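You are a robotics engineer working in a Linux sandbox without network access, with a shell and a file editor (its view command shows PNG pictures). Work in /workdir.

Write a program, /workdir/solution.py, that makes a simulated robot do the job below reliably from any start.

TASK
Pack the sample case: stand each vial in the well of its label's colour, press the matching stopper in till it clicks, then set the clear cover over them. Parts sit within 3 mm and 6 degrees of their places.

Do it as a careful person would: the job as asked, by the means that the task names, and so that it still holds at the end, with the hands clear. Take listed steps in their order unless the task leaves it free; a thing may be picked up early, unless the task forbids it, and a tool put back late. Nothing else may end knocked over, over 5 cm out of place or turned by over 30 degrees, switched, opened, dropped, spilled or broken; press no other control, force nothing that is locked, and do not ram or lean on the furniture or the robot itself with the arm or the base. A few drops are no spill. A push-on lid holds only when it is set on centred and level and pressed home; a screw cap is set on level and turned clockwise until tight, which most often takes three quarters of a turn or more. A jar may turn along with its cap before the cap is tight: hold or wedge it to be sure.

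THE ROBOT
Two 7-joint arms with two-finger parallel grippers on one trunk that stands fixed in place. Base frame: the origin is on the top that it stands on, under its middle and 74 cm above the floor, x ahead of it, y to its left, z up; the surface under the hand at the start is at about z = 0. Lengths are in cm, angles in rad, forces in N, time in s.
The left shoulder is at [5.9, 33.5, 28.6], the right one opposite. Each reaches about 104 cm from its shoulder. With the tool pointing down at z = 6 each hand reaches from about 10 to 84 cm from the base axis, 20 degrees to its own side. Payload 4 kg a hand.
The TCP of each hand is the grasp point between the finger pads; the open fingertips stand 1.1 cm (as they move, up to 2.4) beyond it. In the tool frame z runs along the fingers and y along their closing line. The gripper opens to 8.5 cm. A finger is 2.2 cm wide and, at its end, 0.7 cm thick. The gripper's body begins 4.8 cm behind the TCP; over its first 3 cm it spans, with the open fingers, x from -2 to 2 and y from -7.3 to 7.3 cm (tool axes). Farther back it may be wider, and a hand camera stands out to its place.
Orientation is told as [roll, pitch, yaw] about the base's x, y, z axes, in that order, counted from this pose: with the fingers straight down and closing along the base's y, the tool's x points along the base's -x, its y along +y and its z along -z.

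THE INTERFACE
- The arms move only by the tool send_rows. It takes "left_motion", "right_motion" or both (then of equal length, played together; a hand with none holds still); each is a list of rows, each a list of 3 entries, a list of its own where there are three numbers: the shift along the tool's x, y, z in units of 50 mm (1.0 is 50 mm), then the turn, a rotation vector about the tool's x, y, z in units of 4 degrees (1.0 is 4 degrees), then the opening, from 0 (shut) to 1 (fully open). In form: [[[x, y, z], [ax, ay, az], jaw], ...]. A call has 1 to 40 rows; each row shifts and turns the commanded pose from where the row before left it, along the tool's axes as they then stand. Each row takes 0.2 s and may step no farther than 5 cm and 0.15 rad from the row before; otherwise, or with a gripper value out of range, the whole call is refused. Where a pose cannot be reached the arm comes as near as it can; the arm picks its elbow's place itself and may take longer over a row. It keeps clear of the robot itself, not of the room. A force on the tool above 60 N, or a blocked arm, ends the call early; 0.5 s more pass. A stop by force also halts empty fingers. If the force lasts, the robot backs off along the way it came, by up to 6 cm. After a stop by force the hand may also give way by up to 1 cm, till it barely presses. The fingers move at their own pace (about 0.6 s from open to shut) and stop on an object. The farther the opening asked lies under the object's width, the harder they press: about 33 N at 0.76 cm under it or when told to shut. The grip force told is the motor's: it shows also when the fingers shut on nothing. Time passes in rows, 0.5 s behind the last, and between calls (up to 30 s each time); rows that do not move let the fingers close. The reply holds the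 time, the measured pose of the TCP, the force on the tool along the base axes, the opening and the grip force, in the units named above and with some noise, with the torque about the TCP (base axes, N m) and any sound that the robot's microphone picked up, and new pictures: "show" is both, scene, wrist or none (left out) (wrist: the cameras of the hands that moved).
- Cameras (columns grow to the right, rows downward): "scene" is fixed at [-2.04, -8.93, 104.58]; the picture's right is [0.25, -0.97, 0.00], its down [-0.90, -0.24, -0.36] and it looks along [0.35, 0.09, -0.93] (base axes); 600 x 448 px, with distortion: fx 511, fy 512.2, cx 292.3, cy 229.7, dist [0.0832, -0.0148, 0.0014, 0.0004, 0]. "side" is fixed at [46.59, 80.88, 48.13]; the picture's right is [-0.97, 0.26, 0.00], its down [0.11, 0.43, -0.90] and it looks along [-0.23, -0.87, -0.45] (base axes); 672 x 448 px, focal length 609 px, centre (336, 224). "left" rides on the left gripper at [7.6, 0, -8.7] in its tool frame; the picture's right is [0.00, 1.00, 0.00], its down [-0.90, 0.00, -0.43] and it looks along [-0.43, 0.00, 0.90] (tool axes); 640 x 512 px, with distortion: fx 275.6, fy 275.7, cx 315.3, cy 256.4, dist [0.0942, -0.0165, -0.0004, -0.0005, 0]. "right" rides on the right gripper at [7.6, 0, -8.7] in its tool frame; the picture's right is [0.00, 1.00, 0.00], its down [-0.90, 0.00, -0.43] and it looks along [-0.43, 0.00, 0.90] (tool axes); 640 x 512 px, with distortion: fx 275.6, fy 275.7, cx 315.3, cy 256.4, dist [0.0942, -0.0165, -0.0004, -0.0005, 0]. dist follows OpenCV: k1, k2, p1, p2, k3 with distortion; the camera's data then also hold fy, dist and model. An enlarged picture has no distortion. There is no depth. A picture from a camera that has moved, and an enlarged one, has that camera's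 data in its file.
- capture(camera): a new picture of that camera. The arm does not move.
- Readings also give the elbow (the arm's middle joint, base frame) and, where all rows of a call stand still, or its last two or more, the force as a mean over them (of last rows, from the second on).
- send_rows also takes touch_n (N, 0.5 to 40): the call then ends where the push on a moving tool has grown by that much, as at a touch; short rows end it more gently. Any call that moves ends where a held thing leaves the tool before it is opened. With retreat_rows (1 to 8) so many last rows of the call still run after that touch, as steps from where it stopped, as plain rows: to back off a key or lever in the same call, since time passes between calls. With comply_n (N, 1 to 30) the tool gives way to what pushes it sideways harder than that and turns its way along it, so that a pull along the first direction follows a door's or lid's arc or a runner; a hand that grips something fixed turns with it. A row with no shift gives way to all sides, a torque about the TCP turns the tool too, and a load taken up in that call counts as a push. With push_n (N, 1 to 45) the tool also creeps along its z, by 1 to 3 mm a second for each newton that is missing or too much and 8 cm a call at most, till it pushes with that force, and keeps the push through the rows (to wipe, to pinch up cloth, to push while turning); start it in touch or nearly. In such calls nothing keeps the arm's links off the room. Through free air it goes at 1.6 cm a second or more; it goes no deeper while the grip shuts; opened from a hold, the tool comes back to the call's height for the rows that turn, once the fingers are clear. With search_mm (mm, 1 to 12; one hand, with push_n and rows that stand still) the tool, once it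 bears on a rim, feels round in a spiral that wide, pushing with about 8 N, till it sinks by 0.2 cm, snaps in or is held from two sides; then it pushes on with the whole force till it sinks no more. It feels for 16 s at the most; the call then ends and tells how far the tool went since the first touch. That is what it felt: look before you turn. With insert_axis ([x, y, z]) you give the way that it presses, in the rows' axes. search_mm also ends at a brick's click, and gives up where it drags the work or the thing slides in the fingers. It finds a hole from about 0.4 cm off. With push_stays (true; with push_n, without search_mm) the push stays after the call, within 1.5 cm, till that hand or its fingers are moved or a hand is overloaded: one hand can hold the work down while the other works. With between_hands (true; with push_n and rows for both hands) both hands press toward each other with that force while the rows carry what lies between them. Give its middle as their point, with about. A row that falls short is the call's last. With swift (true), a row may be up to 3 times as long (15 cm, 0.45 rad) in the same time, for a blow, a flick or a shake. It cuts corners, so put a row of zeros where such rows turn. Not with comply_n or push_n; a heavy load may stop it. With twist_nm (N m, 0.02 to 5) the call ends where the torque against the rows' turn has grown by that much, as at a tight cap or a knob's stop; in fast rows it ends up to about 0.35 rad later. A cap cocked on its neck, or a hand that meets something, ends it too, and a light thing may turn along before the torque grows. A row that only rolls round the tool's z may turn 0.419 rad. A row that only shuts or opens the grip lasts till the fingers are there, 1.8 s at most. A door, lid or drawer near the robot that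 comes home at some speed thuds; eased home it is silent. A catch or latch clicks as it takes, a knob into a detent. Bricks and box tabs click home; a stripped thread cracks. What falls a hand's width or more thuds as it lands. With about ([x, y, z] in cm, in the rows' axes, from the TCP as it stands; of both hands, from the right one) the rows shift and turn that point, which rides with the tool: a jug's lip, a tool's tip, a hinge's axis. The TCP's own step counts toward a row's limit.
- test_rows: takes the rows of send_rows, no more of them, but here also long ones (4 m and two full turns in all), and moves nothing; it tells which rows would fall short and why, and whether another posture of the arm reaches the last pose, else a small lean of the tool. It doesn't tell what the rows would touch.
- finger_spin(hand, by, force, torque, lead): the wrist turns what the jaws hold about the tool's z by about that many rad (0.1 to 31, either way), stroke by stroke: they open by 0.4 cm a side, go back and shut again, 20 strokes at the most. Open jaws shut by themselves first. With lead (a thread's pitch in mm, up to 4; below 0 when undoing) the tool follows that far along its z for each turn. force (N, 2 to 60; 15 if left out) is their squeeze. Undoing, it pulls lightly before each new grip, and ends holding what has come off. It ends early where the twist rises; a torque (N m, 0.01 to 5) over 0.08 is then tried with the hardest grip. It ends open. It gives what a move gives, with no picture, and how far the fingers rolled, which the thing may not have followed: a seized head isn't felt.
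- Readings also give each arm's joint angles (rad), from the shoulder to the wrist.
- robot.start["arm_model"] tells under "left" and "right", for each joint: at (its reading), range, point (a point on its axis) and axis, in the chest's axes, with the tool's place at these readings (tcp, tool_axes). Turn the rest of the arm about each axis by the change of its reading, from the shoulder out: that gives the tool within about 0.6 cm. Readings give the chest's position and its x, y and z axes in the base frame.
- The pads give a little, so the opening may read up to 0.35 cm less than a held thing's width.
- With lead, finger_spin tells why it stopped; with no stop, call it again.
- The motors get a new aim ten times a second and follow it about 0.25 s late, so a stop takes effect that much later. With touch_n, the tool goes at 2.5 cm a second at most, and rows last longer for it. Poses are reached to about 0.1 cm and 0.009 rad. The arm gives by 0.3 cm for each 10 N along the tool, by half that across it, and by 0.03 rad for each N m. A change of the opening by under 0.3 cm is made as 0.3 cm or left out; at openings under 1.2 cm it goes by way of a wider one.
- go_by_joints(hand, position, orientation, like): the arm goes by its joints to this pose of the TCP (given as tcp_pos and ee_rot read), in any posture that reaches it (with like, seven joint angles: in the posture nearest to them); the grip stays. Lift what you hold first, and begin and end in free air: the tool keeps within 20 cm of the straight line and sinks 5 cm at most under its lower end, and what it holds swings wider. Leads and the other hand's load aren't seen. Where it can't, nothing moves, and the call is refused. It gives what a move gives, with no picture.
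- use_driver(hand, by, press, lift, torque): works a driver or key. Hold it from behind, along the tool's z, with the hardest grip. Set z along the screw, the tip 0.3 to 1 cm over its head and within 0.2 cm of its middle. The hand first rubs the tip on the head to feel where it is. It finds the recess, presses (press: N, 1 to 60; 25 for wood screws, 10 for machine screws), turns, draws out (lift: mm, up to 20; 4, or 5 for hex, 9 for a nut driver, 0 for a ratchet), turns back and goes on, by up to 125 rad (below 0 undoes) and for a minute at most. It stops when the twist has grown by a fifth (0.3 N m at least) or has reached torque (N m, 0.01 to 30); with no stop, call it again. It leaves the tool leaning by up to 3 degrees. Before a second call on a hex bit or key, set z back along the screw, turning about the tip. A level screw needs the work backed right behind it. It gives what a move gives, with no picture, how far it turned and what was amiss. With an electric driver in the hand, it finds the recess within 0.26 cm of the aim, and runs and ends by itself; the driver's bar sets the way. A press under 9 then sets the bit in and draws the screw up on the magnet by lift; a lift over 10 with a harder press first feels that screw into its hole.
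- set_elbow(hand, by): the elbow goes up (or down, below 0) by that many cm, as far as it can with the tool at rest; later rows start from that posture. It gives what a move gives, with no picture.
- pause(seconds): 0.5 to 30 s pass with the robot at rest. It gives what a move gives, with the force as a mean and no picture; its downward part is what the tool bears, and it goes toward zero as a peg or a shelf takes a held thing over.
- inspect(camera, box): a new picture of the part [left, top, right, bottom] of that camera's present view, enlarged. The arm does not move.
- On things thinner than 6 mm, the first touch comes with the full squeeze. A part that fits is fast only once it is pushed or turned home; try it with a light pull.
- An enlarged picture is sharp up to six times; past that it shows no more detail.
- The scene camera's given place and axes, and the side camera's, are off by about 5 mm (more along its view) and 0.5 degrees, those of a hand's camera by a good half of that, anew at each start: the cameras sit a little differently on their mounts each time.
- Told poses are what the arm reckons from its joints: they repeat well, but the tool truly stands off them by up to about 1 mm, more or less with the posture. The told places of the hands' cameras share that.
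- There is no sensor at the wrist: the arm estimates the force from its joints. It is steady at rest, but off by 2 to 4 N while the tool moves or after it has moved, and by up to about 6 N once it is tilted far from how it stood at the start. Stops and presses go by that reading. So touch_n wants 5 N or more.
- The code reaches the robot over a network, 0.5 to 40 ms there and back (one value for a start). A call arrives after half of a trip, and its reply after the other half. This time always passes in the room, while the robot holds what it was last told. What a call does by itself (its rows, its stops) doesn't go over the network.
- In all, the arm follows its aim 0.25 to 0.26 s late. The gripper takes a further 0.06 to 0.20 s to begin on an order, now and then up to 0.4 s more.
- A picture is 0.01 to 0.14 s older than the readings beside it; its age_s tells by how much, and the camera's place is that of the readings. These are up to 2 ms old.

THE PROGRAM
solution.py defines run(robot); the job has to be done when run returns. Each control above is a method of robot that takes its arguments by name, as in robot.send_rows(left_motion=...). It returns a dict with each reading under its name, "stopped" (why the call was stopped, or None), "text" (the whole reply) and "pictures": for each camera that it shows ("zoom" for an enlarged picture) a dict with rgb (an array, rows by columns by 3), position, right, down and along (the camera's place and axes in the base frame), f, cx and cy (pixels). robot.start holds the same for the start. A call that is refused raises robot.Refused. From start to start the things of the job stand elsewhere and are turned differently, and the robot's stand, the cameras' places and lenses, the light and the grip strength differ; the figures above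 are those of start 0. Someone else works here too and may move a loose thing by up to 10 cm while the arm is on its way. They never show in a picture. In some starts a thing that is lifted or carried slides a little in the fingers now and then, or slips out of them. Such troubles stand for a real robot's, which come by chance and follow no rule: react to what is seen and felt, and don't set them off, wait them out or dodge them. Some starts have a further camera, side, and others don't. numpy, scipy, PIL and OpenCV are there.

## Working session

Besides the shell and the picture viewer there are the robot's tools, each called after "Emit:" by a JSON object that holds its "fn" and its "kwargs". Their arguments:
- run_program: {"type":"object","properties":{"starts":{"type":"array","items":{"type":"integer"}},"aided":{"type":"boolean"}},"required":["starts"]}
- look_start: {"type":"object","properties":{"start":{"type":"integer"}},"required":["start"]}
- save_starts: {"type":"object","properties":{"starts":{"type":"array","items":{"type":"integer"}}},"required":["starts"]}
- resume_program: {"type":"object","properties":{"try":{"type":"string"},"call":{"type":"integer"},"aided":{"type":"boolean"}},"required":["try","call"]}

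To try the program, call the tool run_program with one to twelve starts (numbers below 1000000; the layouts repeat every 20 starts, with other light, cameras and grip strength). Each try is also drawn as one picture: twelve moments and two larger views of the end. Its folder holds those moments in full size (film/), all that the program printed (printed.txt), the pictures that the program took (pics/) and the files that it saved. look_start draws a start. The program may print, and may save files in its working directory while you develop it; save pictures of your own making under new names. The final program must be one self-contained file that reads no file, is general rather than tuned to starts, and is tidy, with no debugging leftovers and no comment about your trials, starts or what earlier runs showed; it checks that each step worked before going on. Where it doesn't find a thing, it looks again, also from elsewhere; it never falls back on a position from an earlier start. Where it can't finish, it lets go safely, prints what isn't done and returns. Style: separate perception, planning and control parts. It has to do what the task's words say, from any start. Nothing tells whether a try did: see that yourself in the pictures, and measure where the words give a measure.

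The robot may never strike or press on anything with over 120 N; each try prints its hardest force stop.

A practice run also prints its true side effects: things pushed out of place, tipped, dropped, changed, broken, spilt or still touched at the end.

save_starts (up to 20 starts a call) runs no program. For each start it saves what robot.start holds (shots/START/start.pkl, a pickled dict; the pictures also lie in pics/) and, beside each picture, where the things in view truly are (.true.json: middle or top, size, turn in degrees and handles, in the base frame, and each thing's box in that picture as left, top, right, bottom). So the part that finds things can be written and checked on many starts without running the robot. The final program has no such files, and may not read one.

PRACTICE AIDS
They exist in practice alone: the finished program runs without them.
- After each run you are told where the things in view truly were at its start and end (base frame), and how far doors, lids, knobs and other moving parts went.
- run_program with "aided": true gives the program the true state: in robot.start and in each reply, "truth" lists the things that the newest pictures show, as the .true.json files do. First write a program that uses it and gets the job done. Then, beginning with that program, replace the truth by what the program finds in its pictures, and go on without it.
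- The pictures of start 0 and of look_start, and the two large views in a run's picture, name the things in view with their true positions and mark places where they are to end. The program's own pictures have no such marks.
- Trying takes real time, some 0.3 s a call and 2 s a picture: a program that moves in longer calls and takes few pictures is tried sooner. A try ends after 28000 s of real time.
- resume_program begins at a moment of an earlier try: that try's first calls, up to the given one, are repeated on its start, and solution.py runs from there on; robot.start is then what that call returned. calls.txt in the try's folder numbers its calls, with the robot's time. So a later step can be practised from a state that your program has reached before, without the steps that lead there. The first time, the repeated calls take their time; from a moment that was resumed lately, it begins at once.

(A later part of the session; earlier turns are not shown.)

```bash
cd /workdir; python3 -c "
import json,glob,os
for s in range(20):
    T={}
    for f in glob.glob(f'shots/{s}/pics/*.true.json'):
        for t in json.load(open(f))['things']:
            T[t['name']]=t
    print('START',s, len(T))
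    for n in sorted(T, key=lambda n:n.split()[::-1]):
        t=T[n]
        print('   ',n,t['centre'],t['size'],t['yaw'],t['tilt'],t['foot_top_z'],{k:v for k,v in t.items() if k not in ('name','centre','size','yaw','tilt','foot_top_z','box')})
"

```

```text
START 0 16
    sample case [33.8, -6.0, 1.6] [20.0, 10.4, 3.2] -174.0 0 [0.0, 3.2] {}
    case cover [44.8, -33.4, 5.0] [19.8, 10.2, 9.2] -103.0 0 [0.4, 9.6] {}
    black stopper [16.1, -24.2, 1.0] [2.6, 2.6, 2.0] 129.0 0 [0.0, 2.0] {}
    green stopper [35.8, -22.7, 1.4] [2.6, 2.6, 2.0] -12.0 0 [0.4, 2.4] {}
    orange stopper [29.0, -32.9, 1.4] [2.6, 2.6, 2.0] 39.0 0 [0.4, 2.4] {}
    purple stopper [18.8, -33.9, 1.0] [2.6, 2.6, 2.0] 26.0 0 [0.0, 2.0] {}
    red stopper [47.4, -18.9, 1.0] [2.6, 2.6, 2.0] 73.0 0 [0.0, 2.0] {}
    yellow stopper [31.5, -41.2, 1.4] [2.6, 2.6, 2.0] -140.0 0 [0.4, 2.4] {}
    black vial [42.1, 24.4, 3.2] [2.4, 2.4, 5.5] 72.0 0 [0.4, 5.9] {}
    blue vial [31.9, 12.7, 3.2] [2.4, 2.4, 5.5] 98.0 0 [0.4, 5.9] {}
    green vial [47.0, 23.6, 3.2] [2.4, 2.4, 5.5] 104.0 0 [0.4, 5.9] {}
    orange vial [35.4, 20.2, 3.2] [2.4, 2.4, 5.5] 179.0 0 [0.4, 5.9] {}
    purple vial [44.4, 17.5, 3.2] [2.4, 2.4, 5.5] 176.0 0 [0.4, 5.9] {}
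    red vial [42.3, 32.2, 3.2] [2.4, 2.4, 5.5] -86.0 0 [0.4, 5.9] {}
    white vial [36.4, 14.7, 3.2] [2.4, 2.4, 5.5] -95.0 0 [0.4, 5.9] {}
    yellow vial [41.8, 12.2, 3.2] [2.4, 2.4, 5.5] 24.0 0 [0.4, 5.9] {}
START 1 16
    sample case [30.3, -12.7, 1.6] [20.0, 10.4, 3.2] 29.0 0 [0.0, 3.2] {}
    case cover [44.1, -42.7, 5.0] [19.8, 10.2, 9.2] -85.0 0 [0.4, 9.6] {}
    black stopper [12.0, -41.6, 1.0] [2.6, 2.6, 2.0] -165.0 0 [0.0, 2.0] {}
    green stopper [32.0, -33.9, 1.4] [2.6, 2.6, 2.0] -21.0 0 [0.4, 2.4] {}
    orange stopper [20.7, -55.5, 1.0] [2.6, 2.6, 2.0] -156.0 0 [0.0, 2.0] {}
    purple stopper [28.8, -29.4, 1.0] [2.6, 2.6, 2.0] 171.0 0 [0.0, 2.0] {}
    red stopper [35.1, -28.4, 1.0] [2.6, 2.6, 2.0] 14.0 0 [0.0, 2.0] {}
    yellow stopper [34.9, -55.0, 1.4] [2.6, 2.6, 2.0] 80.0 0 [0.4, 2.4] {}
    black vial [42.7, 5.9, 3.2] [2.4, 2.4, 5.5] 64.0 0 [0.4, 5.9] {}
    blue vial [38.2, 18.1, 3.2] [2.4, 2.4, 5.5] 103.0 0 [0.4, 5.9] {}
    green vial [48.9, 5.4, 3.2] [2.4, 2.4, 5.5] 69.0 0 [0.4, 5.9] {}
    orange vial [38.1, 3.4, 3.2] [2.4, 2.4, 5.5] 41.0 0 [0.4, 5.9] {}
    purple vial [44.5, 17.2, 3.2] [2.4, 2.4, 5.5] 121.0 0 [0.4, 5.9] {}
    red vial [38.3, 23.9, 3.2] [2.4, 2.4, 5.5] -83.0 0 [0.4, 5.9] {}
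    white vial [50.7, 17.7, 3.2] [2.4, 2.4, 5.5] 162.0 0 [0.4, 5.9] {}
    yellow vial [36.5, 10.3, 3.2] [2.4, 2.4, 5.5] 25.0 0 [0.4, 5.9] {}
START 2 16
    sample case [31.2, -4.1, 1.6] [20.0, 10.4, 3.2] -61.0 0 [0.0, 3.2] {}
    case cover [42.5, -32.5, 5.0] [19.8, 10.2, 9.2] -90.0 0 [0.4, 9.6] {}
    black stopper [28.7, -37.2, 1.4] [2.6, 2.6, 2.0] 77.0 0 [0.4, 2.4] {}
    green stopper [33.5, -21.0, 1.4] [2.6, 2.6, 2.0] 11.0 0 [0.4, 2.4] {}
    orange stopper [9.2, -40.7, 1.0] [2.6, 2.6, 2.0] -111.0 0 [0.0, 2.0] {}
    purple stopper [17.3, -23.5, 1.0] [2.6, 2.6, 2.0] 26.0 0 [0.0, 2.0] {}
    red stopper [32.7, -29.7, 1.4] [2.6, 2.6, 2.0] -90.0 0 [0.4, 2.4] {}
    yellow stopper [34.9, -43.8, 1.4] [2.6, 2.6, 2.0] 178.0 0 [0.4, 2.4] {}
    black vial [45.0, 25.7, 3.2] [2.4, 2.4, 5.5] -126.0 0 [0.4, 5.9] {}
    blue vial [32.8, 14.9, 3.2] [2.4, 2.4, 5.5] -96.0 0 [0.4, 5.9] {}
    green vial [37.2, 13.6, 3.2] [2.4, 2.4, 5.5] -68.0 0 [0.4, 5.9] {}
    orange vial [48.6, 21.2, 3.2] [2.4, 2.4, 5.5] 102.0 0 [0.4, 5.9] {}
    purple vial [37.8, 18.8, 3.2] [2.4, 2.4, 5.5] -41.0 0 [0.4, 5.9] {}
    red vial [33.7, 32.1, 3.2] [2.4, 2.4, 5.5] -100.0 0 [0.4, 5.9] {}
    white vial [47.7, 31.0, 3.2] [2.4, 2.4, 5.5] 39.0 0 [0.4, 5.9] {}
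    yellow vial [39.0, 25.2, 3.2] [2.4, 2.4, 5.5] -27.0 0 [0.4, 5.9] {}
START 3 16
    sample case [27.4, -4.4, 1.6] [20.0, 10.4, 3.2] 53.0 0 [0.0, 3.2] {}
    case cover [44.1, -31.5, 5.0] [19.8, 10.2, 9.2] -86.0 0 [0.4, 9.6] {}
    black stopper [26.8, -40.9, 1.4] [2.6, 2.6, 2.0] 42.0 0 [0.4, 2.4] {}
    green stopper [33.7, -23.9, 1.4] [2.6, 2.6, 2.0] -86.0 0 [0.4, 2.4] {}
    orange stopper [12.1, -21.0, 1.0] [2.6, 2.6, 2.0] 29.0 0 [0.0, 2.0] {}
    purple stopper [26.0, -27.3, 1.4] [2.6, 2.6, 2.0] -62.0 0 [0.4, 2.4] {}
    red stopper [34.1, -29.5, 1.4] [2.6, 2.6, 2.0] -86.0 0 [0.4, 2.4] {}
    yellow stopper [36.0, -39.7, 1.4] [2.6, 2.6, 2.0] 129.0 0 [0.4, 2.4] {}
    black vial [38.9, 35.0, 3.2] [2.4, 2.4, 5.5] -54.0 0 [0.4, 5.9] {}
    blue vial [49.0, 32.4, 3.2] [2.4, 2.4, 5.5] -70.0 0 [0.4, 5.9] {}
    green vial [38.6, 15.8, 3.2] [2.4, 2.4, 5.5] -85.0 0 [0.4, 5.9] {}
    orange vial [43.6, 11.8, 3.2] [2.4, 2.4, 5.5] 10.0 0 [0.4, 5.9] {}
    purple vial [33.3, 12.2, 3.2] [2.4, 2.4, 5.5] -6.0 0 [0.4, 5.9] {}
    red vial [47.9, 16.3, 3.2] [2.4, 2.4, 5.5] -137.0 0 [0.4, 5.9] {}
    white vial [37.4, 25.9, 3.2] [2.4, 2.4, 5.5] 7.0 0 [0.4, 5.9] {}
    yellow vial [51.3, 25.8, 3.2] [2.4, 2.4, 5.5] 167.0 0 [0.4, 5.9] {}
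START 4 16
    sample case [29.4, 2.4, 1.6] [20.0, 10.4, 3.2] -170.0 0 [0.0, 3.2] {}
    case cover [42.5, -22.5, 5.0] [19.8, 10.2, 9.2] -90.0 0 [0.4, 9.6] {}
    black stopper [14.7, -30.9, 1.0] [2.6, 2.6, 2.0] -61.0 0 [0.0, 2.0] {}
    green stopper [51.9, -13.8, 1.0] [2.6, 2.6, 2.0] 1.0 0 [0.0, 2.0] {}
    orange stopper [29.0, -15.8, 1.4] [2.6, 2.6, 2.0] 38.0 0 [0.4, 2.4] {}
    purple stopper [14.9, -13.9, 1.0] [2.6, 2.6, 2.0] 94.0 0 [0.0, 2.0] {}
    red stopper [33.7, -12.2, 1.4] [2.6, 2.6, 2.0] -154.0 0 [0.4, 2.4] {}
    yellow stopper [32.1, -31.9, 1.4] [2.6, 2.6, 2.0] -80.0 0 [0.4, 2.4] {}
    black vial [46.2, 23.5, 3.2] [2.4, 2.4, 5.5] 104.0 0 [0.4, 5.9] {}
    blue vial [37.8, 26.0, 3.2] [2.4, 2.4, 5.5] 115.0 0 [0.4, 5.9] {}
    green vial [38.2, 36.1, 3.2] [2.4, 2.4, 5.5] -28.0 0 [0.4, 5.9] {}
    orange vial [49.9, 34.2, 3.2] [2.4, 2.4, 5.5] -161.0 0 [0.4, 5.9] {}
    purple vial [31.4, 26.0, 3.2] [2.4, 2.4, 5.5] -14.0 0 [0.4, 5.9] {}
    red vial [48.6, 28.4, 3.2] [2.4, 2.4, 5.5] 68.0 0 [0.4, 5.9] {}
    white vial [42.6, 29.7, 3.2] [2.4, 2.4, 5.5] 35.0 0 [0.4, 5.9] {}
    yellow vial [36.3, 41.8, 3.2] [2.4, 2.4, 5.5] 174.0 0 [0.4, 5.9] {}
START 5 16
    sample case [34.1, -1.6, 1.6] [20.0, 10.4, 3.2] -176.0 0 [0.0, 3.2] {}
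    case cover [39.6, -32.1, 5.0] [19.8, 10.2, 9.2] -85.0 0 [0.4, 9.6] {}
    black stopper [25.3, -38.6, 1.4] [2.6, 2.6, 2.0] -99.0 0 [0.4, 2.4] {}
    green stopper [29.2, -24.5, 1.4] [2.6, 2.6, 2.0] -85.0 0 [0.4, 2.4] {}
    orange stopper [23.5, -45.2, 1.4] [2.6, 2.6, 2.0] 31.0 0 [0.4, 2.4] {}
    purple stopper [11.7, -20.7, 1.0] [2.6, 2.6, 2.0] -121.0 0 [0.0, 2.0] {}
    red stopper [29.6, -30.1, 1.4] [2.6, 2.6, 2.0] -85.0 0 [0.4, 2.4] {}
    yellow stopper [30.5, -41.3, 1.4] [2.6, 2.6, 2.0] -85.0 0 [0.4, 2.4] {}
    black vial [41.0, 24.0, 3.2] [2.4, 2.4, 5.5] 123.0 0 [0.4, 5.9] {}
    blue vial [42.2, 32.0, 3.2] [2.4, 2.4, 5.5] -25.0 0 [0.4, 5.9] {}
    green vial [37.6, 35.1, 3.2] [2.4, 2.4, 5.5] 2.0 0 [0.4, 5.9] {}
    orange vial [36.4, 26.8, 3.2] [2.4, 2.4, 5.5] -73.0 0 [0.4, 5.9] {}
    purple vial [30.7, 17.2, 3.2] [2.4, 2.4, 5.5] -5.0 0 [0.4, 5.9] {}
    red vial [29.9, 36.6, 3.2] [2.4, 2.4, 5.5] -173.0 0 [0.4, 5.9] {}
    white vial [41.6, 16.2, 3.2] [2.4, 2.4, 5.5] -141.0 0 [0.4, 5.9] {}
    yellow vial [27.5, 28.6, 3.2] [2.4, 2.4, 5.5] -88.0 0 [0.4, 5.9] {}
START 6 16
    sample case [32.3, -2.9, 1.6] [20.0, 10.4, 3.2] 14.0 0 [0.0, 3.2] {}
    case cover [47.2, -35.8, 5.0] [19.8, 10.2, 9.2] 87.0 0 [0.4, 9.6] {}
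    black stopper [27.9, -45.8, 1.4] [2.6, 2.6, 2.0] -112.0 0 [0.4, 2.4] {}
    green stopper [35.7, -22.7, 1.4] [2.6, 2.6, 2.0] 70.0 0 [0.4, 2.4] {}
    orange stopper [18.9, -27.3, 1.0] [2.6, 2.6, 2.0] 52.0 0 [0.0, 2.0] {}
    purple stopper [16.5, -18.6, 1.0] [2.6, 2.6, 2.0] 99.0 0 [0.0, 2.0] {}
    red stopper [35.2, -29.2, 1.4] [2.6, 2.6, 2.0] 104.0 0 [0.4, 2.4] {}
    yellow stopper [35.1, -42.3, 1.4] [2.6, 2.6, 2.0] -91.0 0 [0.4, 2.4] {}
    black vial [46.3, 11.7, 3.2] [2.4, 2.4, 5.5] 94.0 0 [0.4, 5.9] {}
    blue vial [33.9, 33.6, 3.2] [2.4, 2.4, 5.5] 171.0 0 [0.4, 5.9] {}
    green vial [44.1, 20.9, 3.2] [2.4, 2.4, 5.5] -6.0 0 [0.4, 5.9] {}
    orange vial [46.1, 16.1, 3.2] [2.4, 2.4, 5.5] 107.0 0 [0.4, 5.9] {}
    purple vial [31.3, 18.2, 3.2] [2.4, 2.4, 5.5] -6.0 0 [0.4, 5.9] {}
    red vial [35.2, 18.7, 3.2] [2.4, 2.4, 5.5] -174.0 0 [0.4, 5.9] {}
    white vial [39.7, 21.0, 3.2] [2.4, 2.4, 5.5] -32.0 0 [0.4, 5.9] {}
    yellow vial [34.9, 11.8, 3.2] [2.4, 2.4, 5.5] 94.0 0 [0.4, 5.9] {}
START 7 16
    sample case [38.7, 2.9, 1.6] [20.0, 10.4, 3.2] -28.0 0 [0.0, 3.2] {}
    case cover [42.5, -22.5, 5.0] [19.8, 10.2, 9.2] -90.0 0 [0.4, 9.6] {}
    black stopper [25.6, -10.6, 1.4] [2.6, 2.6, 2.0] 176.0 0 [0.4, 2.4] {}
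    green stopper [51.5, -16.3, 1.0] [2.6, 2.6, 2.0] 168.0 0 [0.0, 2.0] {}
    orange stopper [16.0, -19.8, 1.0] [2.6, 2.6, 2.0] -90.0 0 [0.0, 2.0] {}
    purple stopper [17.7, -13.5, 1.0] [2.6, 2.6, 2.0] -151.0 0 [0.0, 2.0] {}
    red stopper [34.4, -21.1, 1.4] [2.6, 2.6, 2.0] 115.0 0 [0.4, 2.4] {}
    yellow stopper [33.8, -31.8, 1.4] [2.6, 2.6, 2.0] -128.0 0 [0.4, 2.4] {}
    black vial [43.9, 23.4, 3.2] [2.4, 2.4, 5.5] 133.0 0 [0.4, 5.9] {}
    blue vial [38.0, 25.5, 3.2] [2.4, 2.4, 5.5] 99.0 0 [0.4, 5.9] {}
    green vial [39.2, 33.1, 3.2] [2.4, 2.4, 5.5] -105.0 0 [0.4, 5.9] {}
    orange vial [33.8, 32.2, 3.2] [2.4, 2.4, 5.5] -42.0 0 [0.4, 5.9] {}
    purple vial [31.0, 44.8, 3.2] [2.4, 2.4, 5.5] -54.0 0 [0.4, 5.9] {}
    red vial [33.2, 39.9, 3.2] [2.4, 2.4, 5.5] 99.0 0 [0.4, 5.9] {}
    white vial [33.1, 27.1, 3.2] [2.4, 2.4, 5.5] 172.0 0 [0.4, 5.9] {}
    yellow vial [45.5, 33.3, 3.2] [2.4, 2.4, 5.5] -53.0 0 [0.4, 5.9] {}
START 8 16
    sample case [40.4, -1.2, 1.6] [20.0, 10.4, 3.2] -18.0 0 [0.0, 3.2] {}
    case cover [42.5, -32.5, 5.0] [19.8, 10.2, 9.2] -90.0 0 [0.4, 9.6] {}
    black stopper [27.9, -47.1, 1.0] [2.6, 2.6, 2.0] -82.0 0 [0.0, 2.0] {}
    green stopper [32.7, -24.1, 1.4] [2.6, 2.6, 2.0] -90.0 0 [0.4, 2.4] {}
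    orange stopper [19.2, -38.8, 1.0] [2.6, 2.6, 2.0] -177.0 0 [0.0, 2.0] {}
    purple stopper [25.7, -18.0, 1.0] [2.6, 2.6, 2.0] -4.0 0 [0.0, 2.0] {}
    red stopper [32.7, -29.7, 1.4] [2.6, 2.6, 2.0] -90.0 0 [0.4, 2.4] {}
    yellow stopper [32.7, -42.2, 1.4] [2.6, 2.6, 2.0] 22.0 0 [0.4, 2.4] {}
    black vial [50.9, 33.9, 3.2] [2.4, 2.4, 5.5] 93.0 0 [0.4, 5.9] {}
    blue vial [38.6, 36.7, 3.2] [2.4, 2.4, 5.5] 100.0 0 [0.4, 5.9] {}
    green vial [38.3, 21.8, 3.2] [2.4, 2.4, 5.5] 76.0 0 [0.4, 5.9] {}
    orange vial [44.1, 30.4, 3.2] [2.4, 2.4, 5.5] 121.0 0 [0.4, 5.9] {}
    purple vial [46.8, 15.8, 3.2] [2.4, 2.4, 5.5] 75.0 0 [0.4, 5.9] {}
    red vial [48.5, 30.1, 3.2] [2.4, 2.4, 5.5] -95.0 0 [0.4, 5.9] {}
    white vial [43.9, 22.4, 3.2] [2.4, 2.4, 5.5] 77.0 0 [0.4, 5.9] {}
    yellow vial [32.1, 20.9, 3.2] [2.4, 2.4, 5.5] -61.0 0 [0.4, 5.9] {}
START 9 16
    sample case [32.3, -17.0, 1.6] [20.0, 10.4, 3.2] 179.0 0 [0.0, 3.2] {}
    case cover [40.9, -48.2, 5.0] [19.8, 10.2, 9.2] -89.0 0 [0.4, 9.6] {}
    black stopper [6.9, -54.4, 1.0] [2.6, 2.6, 2.0] -61.0 0 [0.0, 2.0] {}
    green stopper [30.3, -36.6, 1.4] [2.6, 2.6, 2.0] -177.0 0 [0.4, 2.4] {}
    orange stopper [3.2, -43.3, 1.0] [2.6, 2.6, 2.0] -23.0 0 [0.0, 2.0] {}
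    purple stopper [23.6, -57.7, 1.4] [2.6, 2.6, 2.0] 69.0 0 [0.4, 2.4] {}
    red stopper [31.1, -45.5, 1.4] [2.6, 2.6, 2.0] -89.0 0 [0.4, 2.4] {}
    yellow stopper [32.3, -57.0, 1.4] [2.6, 2.6, 2.0] -73.0 0 [0.4, 2.4] {}
    black vial [44.6, 7.4, 3.2] [2.4, 2.4, 5.5] 68.0 0 [0.4, 5.9] {}
    blue vial [35.9, 12.6, 3.2] [2.4, 2.4, 5.5] -2.0 0 [0.4, 5.9] {}
    green vial [31.7, 3.2, 3.2] [2.4, 2.4, 5.5] 179.0 0 [0.4, 5.9] {}
    orange vial [45.5, 15.4, 3.2] [2.4, 2.4, 5.5] 7.0 0 [0.4, 5.9] {}
    purple vial [27.3, -1.4, 3.2] [2.4, 2.4, 5.5] 33.0 0 [0.4, 5.9] {}
    red vial [29.8, 11.0, 3.2] [2.4, 2.4, 5.5] -152.0 0 [0.4, 5.9] {}
    white vial [45.7, 20.0, 3.2] [2.4, 2.4, 5.5] -9.0 0 [0.4, 5.9] {}
    yellow vial [37.9, 17.0, 3.2] [2.4, 2.4, 5.5] -113.0 0 [0.4, 5.9] {}
START 10 16
    sample case [38.9, -8.0, 1.6] [20.0, 10.4, 3.2] 169.0 0 [0.0, 3.2] {}
    case cover [45.7, -36.0, 5.0] [19.8, 10.2, 9.2] -90.0 0 [0.4, 9.6] {}
    black stopper [14.9, -44.9, 1.0] [2.6, 2.6, 2.0] -123.0 0 [0.0, 2.0] {}
    green stopper [35.8, -27.7, 1.4] [2.6, 2.6, 2.0] -90.0 0 [0.4, 2.4] {}
    orange stopper [14.6, -32.4, 1.0] [2.6, 2.6, 2.0] -31.0 0 [0.0, 2.0] {}
    purple stopper [20.6, -23.6, 1.0] [2.6, 2.6, 2.0] -102.0 0 [0.0, 2.0] {}
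    red stopper [34.9, -33.7, 1.4] [2.6, 2.6, 2.0] -145.0 0 [0.4, 2.4] {}
    yellow stopper [35.5, -45.4, 1.4] [2.6, 2.6, 2.0] -160.0 0 [0.4, 2.4] {}
    black vial [44.3, 9.6, 3.2] [2.4, 2.4, 5.5] -42.0 0 [0.4, 5.9] {}
    blue vial [50.5, 14.7, 3.2] [2.4, 2.4, 5.5] -101.0 0 [0.4, 5.9] {}
    green vial [34.5, 11.2, 3.2] [2.4, 2.4, 5.5] -118.0 0 [0.4, 5.9] {}
    orange vial [36.9, 25.6, 3.2] [2.4, 2.4, 5.5] 35.0 0 [0.4, 5.9] {}
    purple vial [42.1, 15.1, 3.2] [2.4, 2.4, 5.5] 166.0 0 [0.4, 5.9] {}
    red vial [50.6, 23.6, 3.2] [2.4, 2.4, 5.5] -86.0 0 [0.4, 5.9] {}
    white vial [34.2, 20.1, 3.2] [2.4, 2.4, 5.5] -7.0 0 [0.4, 5.9] {}
    yellow vial [39.9, 10.0, 3.2] [2.4, 2.4, 5.5] -86.0 0 [0.4, 5.9] {}
START 11 16
    sample case [37.2, -5.2, 1.6] [20.0, 10.4, 3.2] -33.0 0 [0.0, 3.2] {}
    case cover [43.0, -30.6, 5.0] [19.8, 10.2, 9.2] -91.0 0 [0.4, 9.6] {}
    black stopper [26.9, -27.7, 1.4] [2.6, 2.6, 2.0] -125.0 0 [0.4, 2.4] {}
    green stopper [33.4, -21.9, 1.4] [2.6, 2.6, 2.0] -91.0 0 [0.4, 2.4] {}
    orange stopper [16.8, -40.6, 1.0] [2.6, 2.6, 2.0] 92.0 0 [0.0, 2.0] {}
    purple stopper [15.4, -28.0, 1.0] [2.6, 2.6, 2.0] 45.0 0 [0.0, 2.0] {}
    red stopper [33.2, -27.5, 1.4] [2.6, 2.6, 2.0] -91.0 0 [0.4, 2.4] {}
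    yellow stopper [33.5, -42.4, 1.4] [2.6, 2.6, 2.0] -53.0 0 [0.4, 2.4] {}
    black vial [41.2, 15.9, 3.2] [2.4, 2.4, 5.5] 11.0 0 [0.4, 5.9] {}
    blue vial [46.0, 26.0, 3.2] [2.4, 2.4, 5.5] 172.0 0 [0.4, 5.9] {}
    green vial [35.7, 13.8, 3.2] [2.4, 2.4, 5.5] -76.0 0 [0.4, 5.9] {}
    orange vial [45.8, 19.5, 3.2] [2.4, 2.4, 5.5] 101.0 0 [0.4, 5.9] {}
    purple vial [31.2, 12.8, 3.2] [2.4, 2.4, 5.5] 1.0 0 [0.4, 5.9] {}
    red vial [34.7, 19.2, 3.2] [2.4, 2.4, 5.5] 98.0 0 [0.4, 5.9] {}
    white vial [45.9, 32.3, 3.2] [2.4, 2.4, 5.5] 77.0 0 [0.4, 5.9] {}
    yellow vial [35.3, 27.8, 3.2] [2.4, 2.4, 5.5] -94.0 0 [0.4, 5.9] {}
START 12 16
    sample case [27.7, -9.8, 1.6] [20.0, 10.4, 3.2] 40.0 0 [0.0, 3.2] {}
    case cover [44.2, -41.5, 5.0] [19.8, 10.2, 9.2] -100.0 0 [0.4, 9.6] {}
    black stopper [14.5, -34.3, 1.0] [2.6, 2.6, 2.0] -112.0 0 [0.0, 2.0] {}
    green stopper [40.5, -25.8, 1.0] [2.6, 2.6, 2.0] 125.0 0 [0.0, 2.0] {}
    orange stopper [15.4, -48.8, 1.0] [2.6, 2.6, 2.0] 133.0 0 [0.0, 2.0] {}
    purple stopper [7.0, -43.4, 1.0] [2.6, 2.6, 2.0] 60.0 0 [0.0, 2.0] {}
    red stopper [35.1, -37.0, 1.4] [2.6, 2.6, 2.0] -100.0 0 [0.4, 2.4] {}
    yellow stopper [33.1, -48.0, 1.4] [2.6, 2.6, 2.0] -100.0 0 [0.4, 2.4] {}
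    black vial [35.0, 25.4, 3.2] [2.4, 2.4, 5.5] -62.0 0 [0.4, 5.9] {}
    blue vial [38.8, 12.0, 3.2] [2.4, 2.4, 5.5] 175.0 0 [0.4, 5.9] {}
    green vial [42.0, 17.1, 3.2] [2.4, 2.4, 5.5] -92.0 0 [0.4, 5.9] {}
    orange vial [36.3, 18.6, 3.2] [2.4, 2.4, 5.5] -165.0 0 [0.4, 5.9] {}
    purple vial [27.6, 12.4, 3.2] [2.4, 2.4, 5.5] 140.0 0 [0.4, 5.9] {}
    red vial [39.9, 26.7, 3.2] [2.4, 2.4, 5.5] 27.0 0 [0.4, 5.9] {}
    white vial [30.1, 17.4, 3.2] [2.4, 2.4, 5.5] -1.0 0 [0.4, 5.9] {}
    yellow vial [41.4, 7.6, 3.2] [2.4, 2.4, 5.5] -90.0 0 [0.4, 5.9] {}
START 13 16
    sample case [37.8, -1.1, 1.6] [20.0, 10.4, 3.2] -18.0 0 [0.0, 3.2] {}
    case cover [44.6, -28.6, 5.0] [19.8, 10.2, 9.2] -93.0 0 [0.4, 9.6] {}
    black stopper [12.8, -22.2, 1.0] [2.6, 2.6, 2.0] -158.0 0 [0.0, 2.0] {}
    green stopper [35.3, -19.7, 1.4] [2.6, 2.6, 2.0] -93.0 0 [0.4, 2.4] {}
    orange stopper [20.0, -21.9, 1.0] [2.6, 2.6, 2.0] -46.0 0 [0.0, 2.0] {}
    purple stopper [20.8, -16.4, 1.0] [2.6, 2.6, 2.0] -1.0 0 [0.0, 2.0] {}
    red stopper [35.0, -25.3, 1.4] [2.6, 2.6, 2.0] -93.0 0 [0.4, 2.4] {}
    yellow stopper [34.4, -36.5, 1.4] [2.6, 2.6, 2.0] -93.0 0 [0.4, 2.4] {}
    black vial [37.1, 26.2, 3.2] [2.4, 2.4, 5.5] 41.0 0 [0.4, 5.9] {}
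    blue vial [35.4, 38.1, 3.2] [2.4, 2.4, 5.5] -10.0 0 [0.4, 5.9] {}
    green vial [43.9, 37.3, 3.2] [2.4, 2.4, 5.5] 110.0 0 [0.4, 5.9] {}
    orange vial [47.4, 34.0, 3.2] [2.4, 2.4, 5.5] 158.0 0 [0.4, 5.9] {}
    purple vial [39.6, 40.4, 3.2] [2.4, 2.4, 5.5] -126.0 0 [0.4, 5.9] {}
    red vial [35.2, 32.8, 3.2] [2.4, 2.4, 5.5] 9.0 0 [0.4, 5.9] {}
    white vial [44.5, 18.7, 3.2] [2.4, 2.4, 5.5] 84.0 0 [0.4, 5.9] {}
    yellow vial [33.5, 23.9, 3.2] [2.4, 2.4, 5.5] 18.0 0 [0.4, 5.9] {}
START 14 16
    sample case [29.2, -3.6, 1.6] [20.0, 10.4, 3.2] -35.0 0 [0.0, 3.2] {}
    case cover [46.9, -31.5, 5.0] [19.8, 10.2, 9.2] -72.0 0 [0.4, 9.6] {}
    black stopper [21.5, -37.3, 1.0] [2.6, 2.6, 2.0] -172.0 0 [0.0, 2.0] {}
    green stopper [37.2, -36.3, 1.4] [2.6, 2.6, 2.0] 13.0 0 [0.4, 2.4] {}
    orange stopper [12.8, -40.4, 1.0] [2.6, 2.6, 2.0] 171.0 0 [0.0, 2.0] {}
    purple stopper [26.4, -45.2, 1.0] [2.6, 2.6, 2.0] 18.0 0 [0.0, 2.0] {}
    red stopper [33.2, -20.0, 1.0] [2.6, 2.6, 2.0] 29.0 0 [0.0, 2.0] {}
    yellow stopper [40.1, -42.4, 1.4] [2.6, 2.6, 2.0] -72.0 0 [0.4, 2.4] {}
    black vial [37.4, 30.0, 3.2] [2.4, 2.4, 5.5] 179.0 0 [0.4, 5.9] {}
    blue vial [41.8, 34.7, 3.2] [2.4, 2.4, 5.5] -113.0 0 [0.4, 5.9] {}
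    green vial [35.4, 14.9, 3.2] [2.4, 2.4, 5.5] -107.0 0 [0.4, 5.9] {}
    orange vial [47.4, 29.3, 3.2] [2.4, 2.4, 5.5] -146.0 0 [0.4, 5.9] {}
    purple vial [48.4, 18.5, 3.2] [2.4, 2.4, 5.5] -146.0 0 [0.4, 5.9] {}
    red vial [35.1, 34.9, 3.2] [2.4, 2.4, 5.5] 14.0 0 [0.4, 5.9] {}
    white vial [37.4, 25.7, 3.2] [2.4, 2.4, 5.5] -136.0 0 [0.4, 5.9] {}
    yellow vial [43.8, 12.1, 3.2] [2.4, 2.4, 5.5] 8.0 0 [0.4, 5.9] {}
START 15 16
    sample case [22.8, 6.5, 1.6] [20.0, 10.4, 3.2] 149.0 0 [0.0, 3.2] {}
    case cover [32.5, -22.5, 5.0] [19.8, 10.2, 9.2] -90.0 0 [0.4, 9.6] {}
    black stopper [2.8, -11.0, 1.0] [2.6, 2.6, 2.0] -49.0 0 [0.0, 2.0] {}
    green stopper [41.6, -15.6, 1.0] [2.6, 2.6, 2.0] -10.0 0 [0.0, 2.0] {}
    orange stopper [5.7, -24.3, 1.0] [2.6, 2.6, 2.0] -36.0 0 [0.0, 2.0] {}
    purple stopper [13.9, -25.9, 1.4] [2.6, 2.6, 2.0] 155.0 0 [0.4, 2.4] {}
    red stopper [22.7, -19.7, 1.4] [2.6, 2.6, 2.0] -90.0 0 [0.4, 2.4] {}
    yellow stopper [22.7, -30.9, 1.4] [2.6, 2.6, 2.0] -90.0 0 [0.4, 2.4] {}
    black vial [34.5, 23.7, 3.2] [2.4, 2.4, 5.5] 100.0 0 [0.4, 5.9] {}
    blue vial [30.3, 30.3, 3.2] [2.4, 2.4, 5.5] 78.0 0 [0.4, 5.9] {}
    green vial [39.9, 44.1, 3.2] [2.4, 2.4, 5.5] 164.0 0 [0.4, 5.9] {}
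    orange vial [39.0, 33.0, 3.2] [2.4, 2.4, 5.5] 54.0 0 [0.4, 5.9] {}
    purple vial [33.7, 40.5, 3.2] [2.4, 2.4, 5.5] 105.0 0 [0.4, 5.9] {}
    red vial [25.2, 34.3, 3.2] [2.4, 2.4, 5.5] -32.0 0 [0.4, 5.9] {}
    white vial [39.3, 22.8, 3.2] [2.4, 2.4, 5.5] 129.0 0 [0.4, 5.9] {}
    yellow vial [29.2, 22.5, 3.2] [2.4, 2.4, 5.5] 51.0 0 [0.4, 5.9] {}
START 16 16
    sample case [23.7, 6.3, 1.6] [20.0, 10.4, 3.2] 172.0 0 [0.0, 3.2] {}
    case cover [40.7, -24.8, 5.0] [19.8, 10.2, 9.2] -83.0 0 [0.4, 9.6] {}
    black stopper [24.4, -35.1, 1.4] [2.6, 2.6, 2.0] 129.0 0 [0.4, 2.4] {}
    green stopper [30.0, -16.2, 1.4] [2.6, 2.6, 2.0] -4.0 0 [0.4, 2.4] {}
    orange stopper [13.5, -16.1, 1.0] [2.6, 2.6, 2.0] -57.0 0 [0.0, 2.0] {}
    purple stopper [11.7, -26.2, 1.0] [2.6, 2.6, 2.0] 98.0 0 [0.0, 2.0] {}
    red stopper [36.9, -10.5, 1.0] [2.6, 2.6, 2.0] -170.0 0 [0.0, 2.0] {}
    yellow stopper [30.4, -23.8, 1.4] [2.6, 2.6, 2.0] -160.0 0 [0.4, 2.4] {}
    black vial [35.9, 32.7, 3.2] [2.4, 2.4, 5.5] 3.0 0 [0.4, 5.9] {}
    blue vial [33.5, 27.3, 3.2] [2.4, 2.4, 5.5] 135.0 0 [0.4, 5.9] {}
    green vial [43.6, 24.2, 3.2] [2.4, 2.4, 5.5] -134.0 0 [0.4, 5.9] {}
    orange vial [43.1, 38.5, 3.2] [2.4, 2.4, 5.5] -10.0 0 [0.4, 5.9] {}
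    purple vial [42.9, 42.8, 3.2] [2.4, 2.4, 5.5] -23.0 0 [0.4, 5.9] {}
    red vial [27.9, 38.6, 3.2] [2.4, 2.4, 5.5] 50.0 0 [0.4, 5.9] {}
    white vial [32.4, 21.1, 3.2] [2.4, 2.4, 5.5] -141.0 0 [0.4, 5.9] {}
    yellow vial [43.3, 29.7, 3.2] [2.4, 2.4, 5.5] -123.0 0 [0.4, 5.9] {}
START 17 16
    sample case [34.6, -4.1, 1.6] [20.0, 10.4, 3.2] -40.0 0 [0.0, 3.2] {}
    case cover [46.2, -38.2, 5.0] [19.8, 10.2, 9.2] -94.0 0 [0.4, 9.6] {}
    black stopper [12.5, -42.2, 1.0] [2.6, 2.6, 2.0] -24.0 0 [0.0, 2.0] {}
    green stopper [36.2, -28.4, 1.4] [2.6, 2.6, 2.0] 50.0 0 [0.4, 2.4] {}
    orange stopper [15.0, -28.7, 1.0] [2.6, 2.6, 2.0] -71.0 0 [0.0, 2.0] {}
    purple stopper [17.3, -19.3, 1.0] [2.6, 2.6, 2.0] 0.0 0 [0.0, 2.0] {}
    red stopper [36.6, -34.7, 1.4] [2.6, 2.6, 2.0] -94.0 0 [0.4, 2.4] {}
    yellow stopper [35.8, -45.9, 1.4] [2.6, 2.6, 2.0] -94.0 0 [0.4, 2.4] {}
    black vial [42.0, 28.7, 3.2] [2.4, 2.4, 5.5] 130.0 0 [0.4, 5.9] {}
    blue vial [37.8, 34.2, 3.2] [2.4, 2.4, 5.5] -108.0 0 [0.4, 5.9] {}
    green vial [50.3, 23.4, 3.2] [2.4, 2.4, 5.5] -123.0 0 [0.4, 5.9] {}
    orange vial [39.1, 15.7, 3.2] [2.4, 2.4, 5.5] -113.0 0 [0.4, 5.9] {}
    purple vial [47.9, 12.9, 3.2] [2.4, 2.4, 5.5] -49.0 0 [0.4, 5.9] {}
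    red vial [36.7, 21.7, 3.2] [2.4, 2.4, 5.5] 40.0 0 [0.4, 5.9] {}
    white vial [50.4, 34.5, 3.2] [2.4, 2.4, 5.5] -31.0 0 [0.4, 5.9] {}
    yellow vial [49.9, 29.8, 3.2] [2.4, 2.4, 5.5] -137.0 0 [0.4, 5.9] {}
START 18 16
    sample case [33.0, -10.4, 1.6] [20.0, 10.4, 3.2] 151.0 0 [0.0, 3.2] {}
    case cover [38.1, -37.3, 5.0] [19.8, 10.2, 9.2] -91.0 0 [0.4, 9.6] {}
    black stopper [7.3, -42.6, 1.0] [2.6, 2.6, 2.0] 16.0 0 [0.0, 2.0] {}
    green stopper [28.4, -28.7, 1.4] [2.6, 2.6, 2.0] -91.0 0 [0.4, 2.4] {}
    orange stopper [20.9, -36.8, 1.4] [2.6, 2.6, 2.0] -65.0 0 [0.4, 2.4] {}
    purple stopper [19.9, -28.1, 1.4] [2.6, 2.6, 2.0] -2.0 0 [0.4, 2.4] {}
    red stopper [29.2, -39.8, 1.4] [2.6, 2.6, 2.0] 28.0 0 [0.4, 2.4] {}
    yellow stopper [28.1, -45.5, 1.4] [2.6, 2.6, 2.0] -91.0 0 [0.4, 2.4] {}
    black vial [28.6, 28.7, 3.2] [2.4, 2.4, 5.5] -85.0 0 [0.4, 5.9] {}
    blue vial [45.7, 27.5, 3.2] [2.4, 2.4, 5.5] 16.0 0 [0.4, 5.9] {}
    green vial [30.7, 5.5, 3.2] [2.4, 2.4, 5.5] -100.0 0 [0.4, 5.9] {}
    orange vial [37.9, 24.9, 3.2] [2.4, 2.4, 5.5] -155.0 0 [0.4, 5.9] {}
    purple vial [43.2, 19.3, 3.2] [2.4, 2.4, 5.5] -176.0 0 [0.4, 5.9] {}
    red vial [31.9, 19.6, 3.2] [2.4, 2.4, 5.5] 165.0 0 [0.4, 5.9] {}
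    white vial [33.7, 12.5, 3.2] [2.4, 2.4, 5.5] -74.0 0 [0.4, 5.9] {}
    yellow vial [40.0, 7.3, 3.2] [2.4, 2.4, 5.5] -29.0 0 [0.4, 5.9] {}
START 19 16
    sample case [25.9, 5.3, 1.6] [20.0, 10.4, 3.2] 26.0 0 [0.0, 3.2] {}
    case cover [37.5, -22.5, 5.0] [19.8, 10.2, 9.2] -90.0 0 [0.4, 9.6] {}
    black stopper [25.3, -25.8, 1.4] [2.6, 2.6, 2.0] -180.0 0 [0.4, 2.4] {}
    green stopper [27.7, -14.1, 1.4] [2.6, 2.6, 2.0] -90.0 0 [0.4, 2.4] {}
    orange stopper [13.4, -19.4, 1.0] [2.6, 2.6, 2.0] 17.0 0 [0.0, 2.0] {}
    purple stopper [7.6, -21.2, 1.0] [2.6, 2.6, 2.0] -136.0 0 [0.0, 2.0] {}
    red stopper [27.7, -19.7, 1.4] [2.6, 2.6, 2.0] -90.0 0 [0.4, 2.4] {}
    yellow stopper [26.4, -33.8, 1.4] [2.6, 2.6, 2.0] 1.0 0 [0.4, 2.4] {}
    black vial [41.0, 33.9, 3.2] [2.4, 2.4, 5.5] 62.0 0 [0.4, 5.9] {}
    blue vial [33.5, 41.9, 3.2] [2.4, 2.4, 5.5] 179.0 0 [0.4, 5.9] {}
    green vial [43.6, 29.4, 3.2] [2.4, 2.4, 5.5] 138.0 0 [0.4, 5.9] {}
    orange vial [38.9, 24.0, 3.2] [2.4, 2.4, 5.5] 46.0 0 [0.4, 5.9] {}
    purple vial [40.9, 39.7, 3.2] [2.4, 2.4, 5.5] -104.0 0 [0.4, 5.9] {}
    red vial [29.5, 23.4, 3.2] [2.4, 2.4, 5.5] 116.0 0 [0.4, 5.9] {}
    white vial [31.9, 32.4, 3.2] [2.4, 2.4, 5.5] 123.0 0 [0.4, 5.9] {}
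    yellow vial [40.1, 44.9, 3.2] [2.4, 2.4, 5.5] 39.0 0 [0.4, 5.9] {}
```

```bash
cd /workdir; mkdir -p view; python3 -c "
from PIL import Image
import numpy as np
for g in range(5):
    im=Image.new('RGB',(1240,1000))
    for i in range(4):
        s=g*4+i
        a=Image.open(f'shots/{s}/pics/000_scene.png'); print(s,a.size)
        im.paste(a,((i%2)*620,(i//2)*500))
    im.save(f'view/scene{g}.png')
"

```

```text
0 (600, 448)
1 (600, 448)
2 (600, 448)
3 (600, 448)
4 (600, 448)
5 (600, 448)
6 (600, 448)
7 (600, 448)
8 (600, 448)
9 (600, 448)
10 (600, 448)
11 (600, 448)
12 (600, 448)
13 (600, 448)
14 (600, 448)
15 (600, 448)
16 (600, 448)
17 (600, 448)
18 (600, 448)
19 (600, 448)
```

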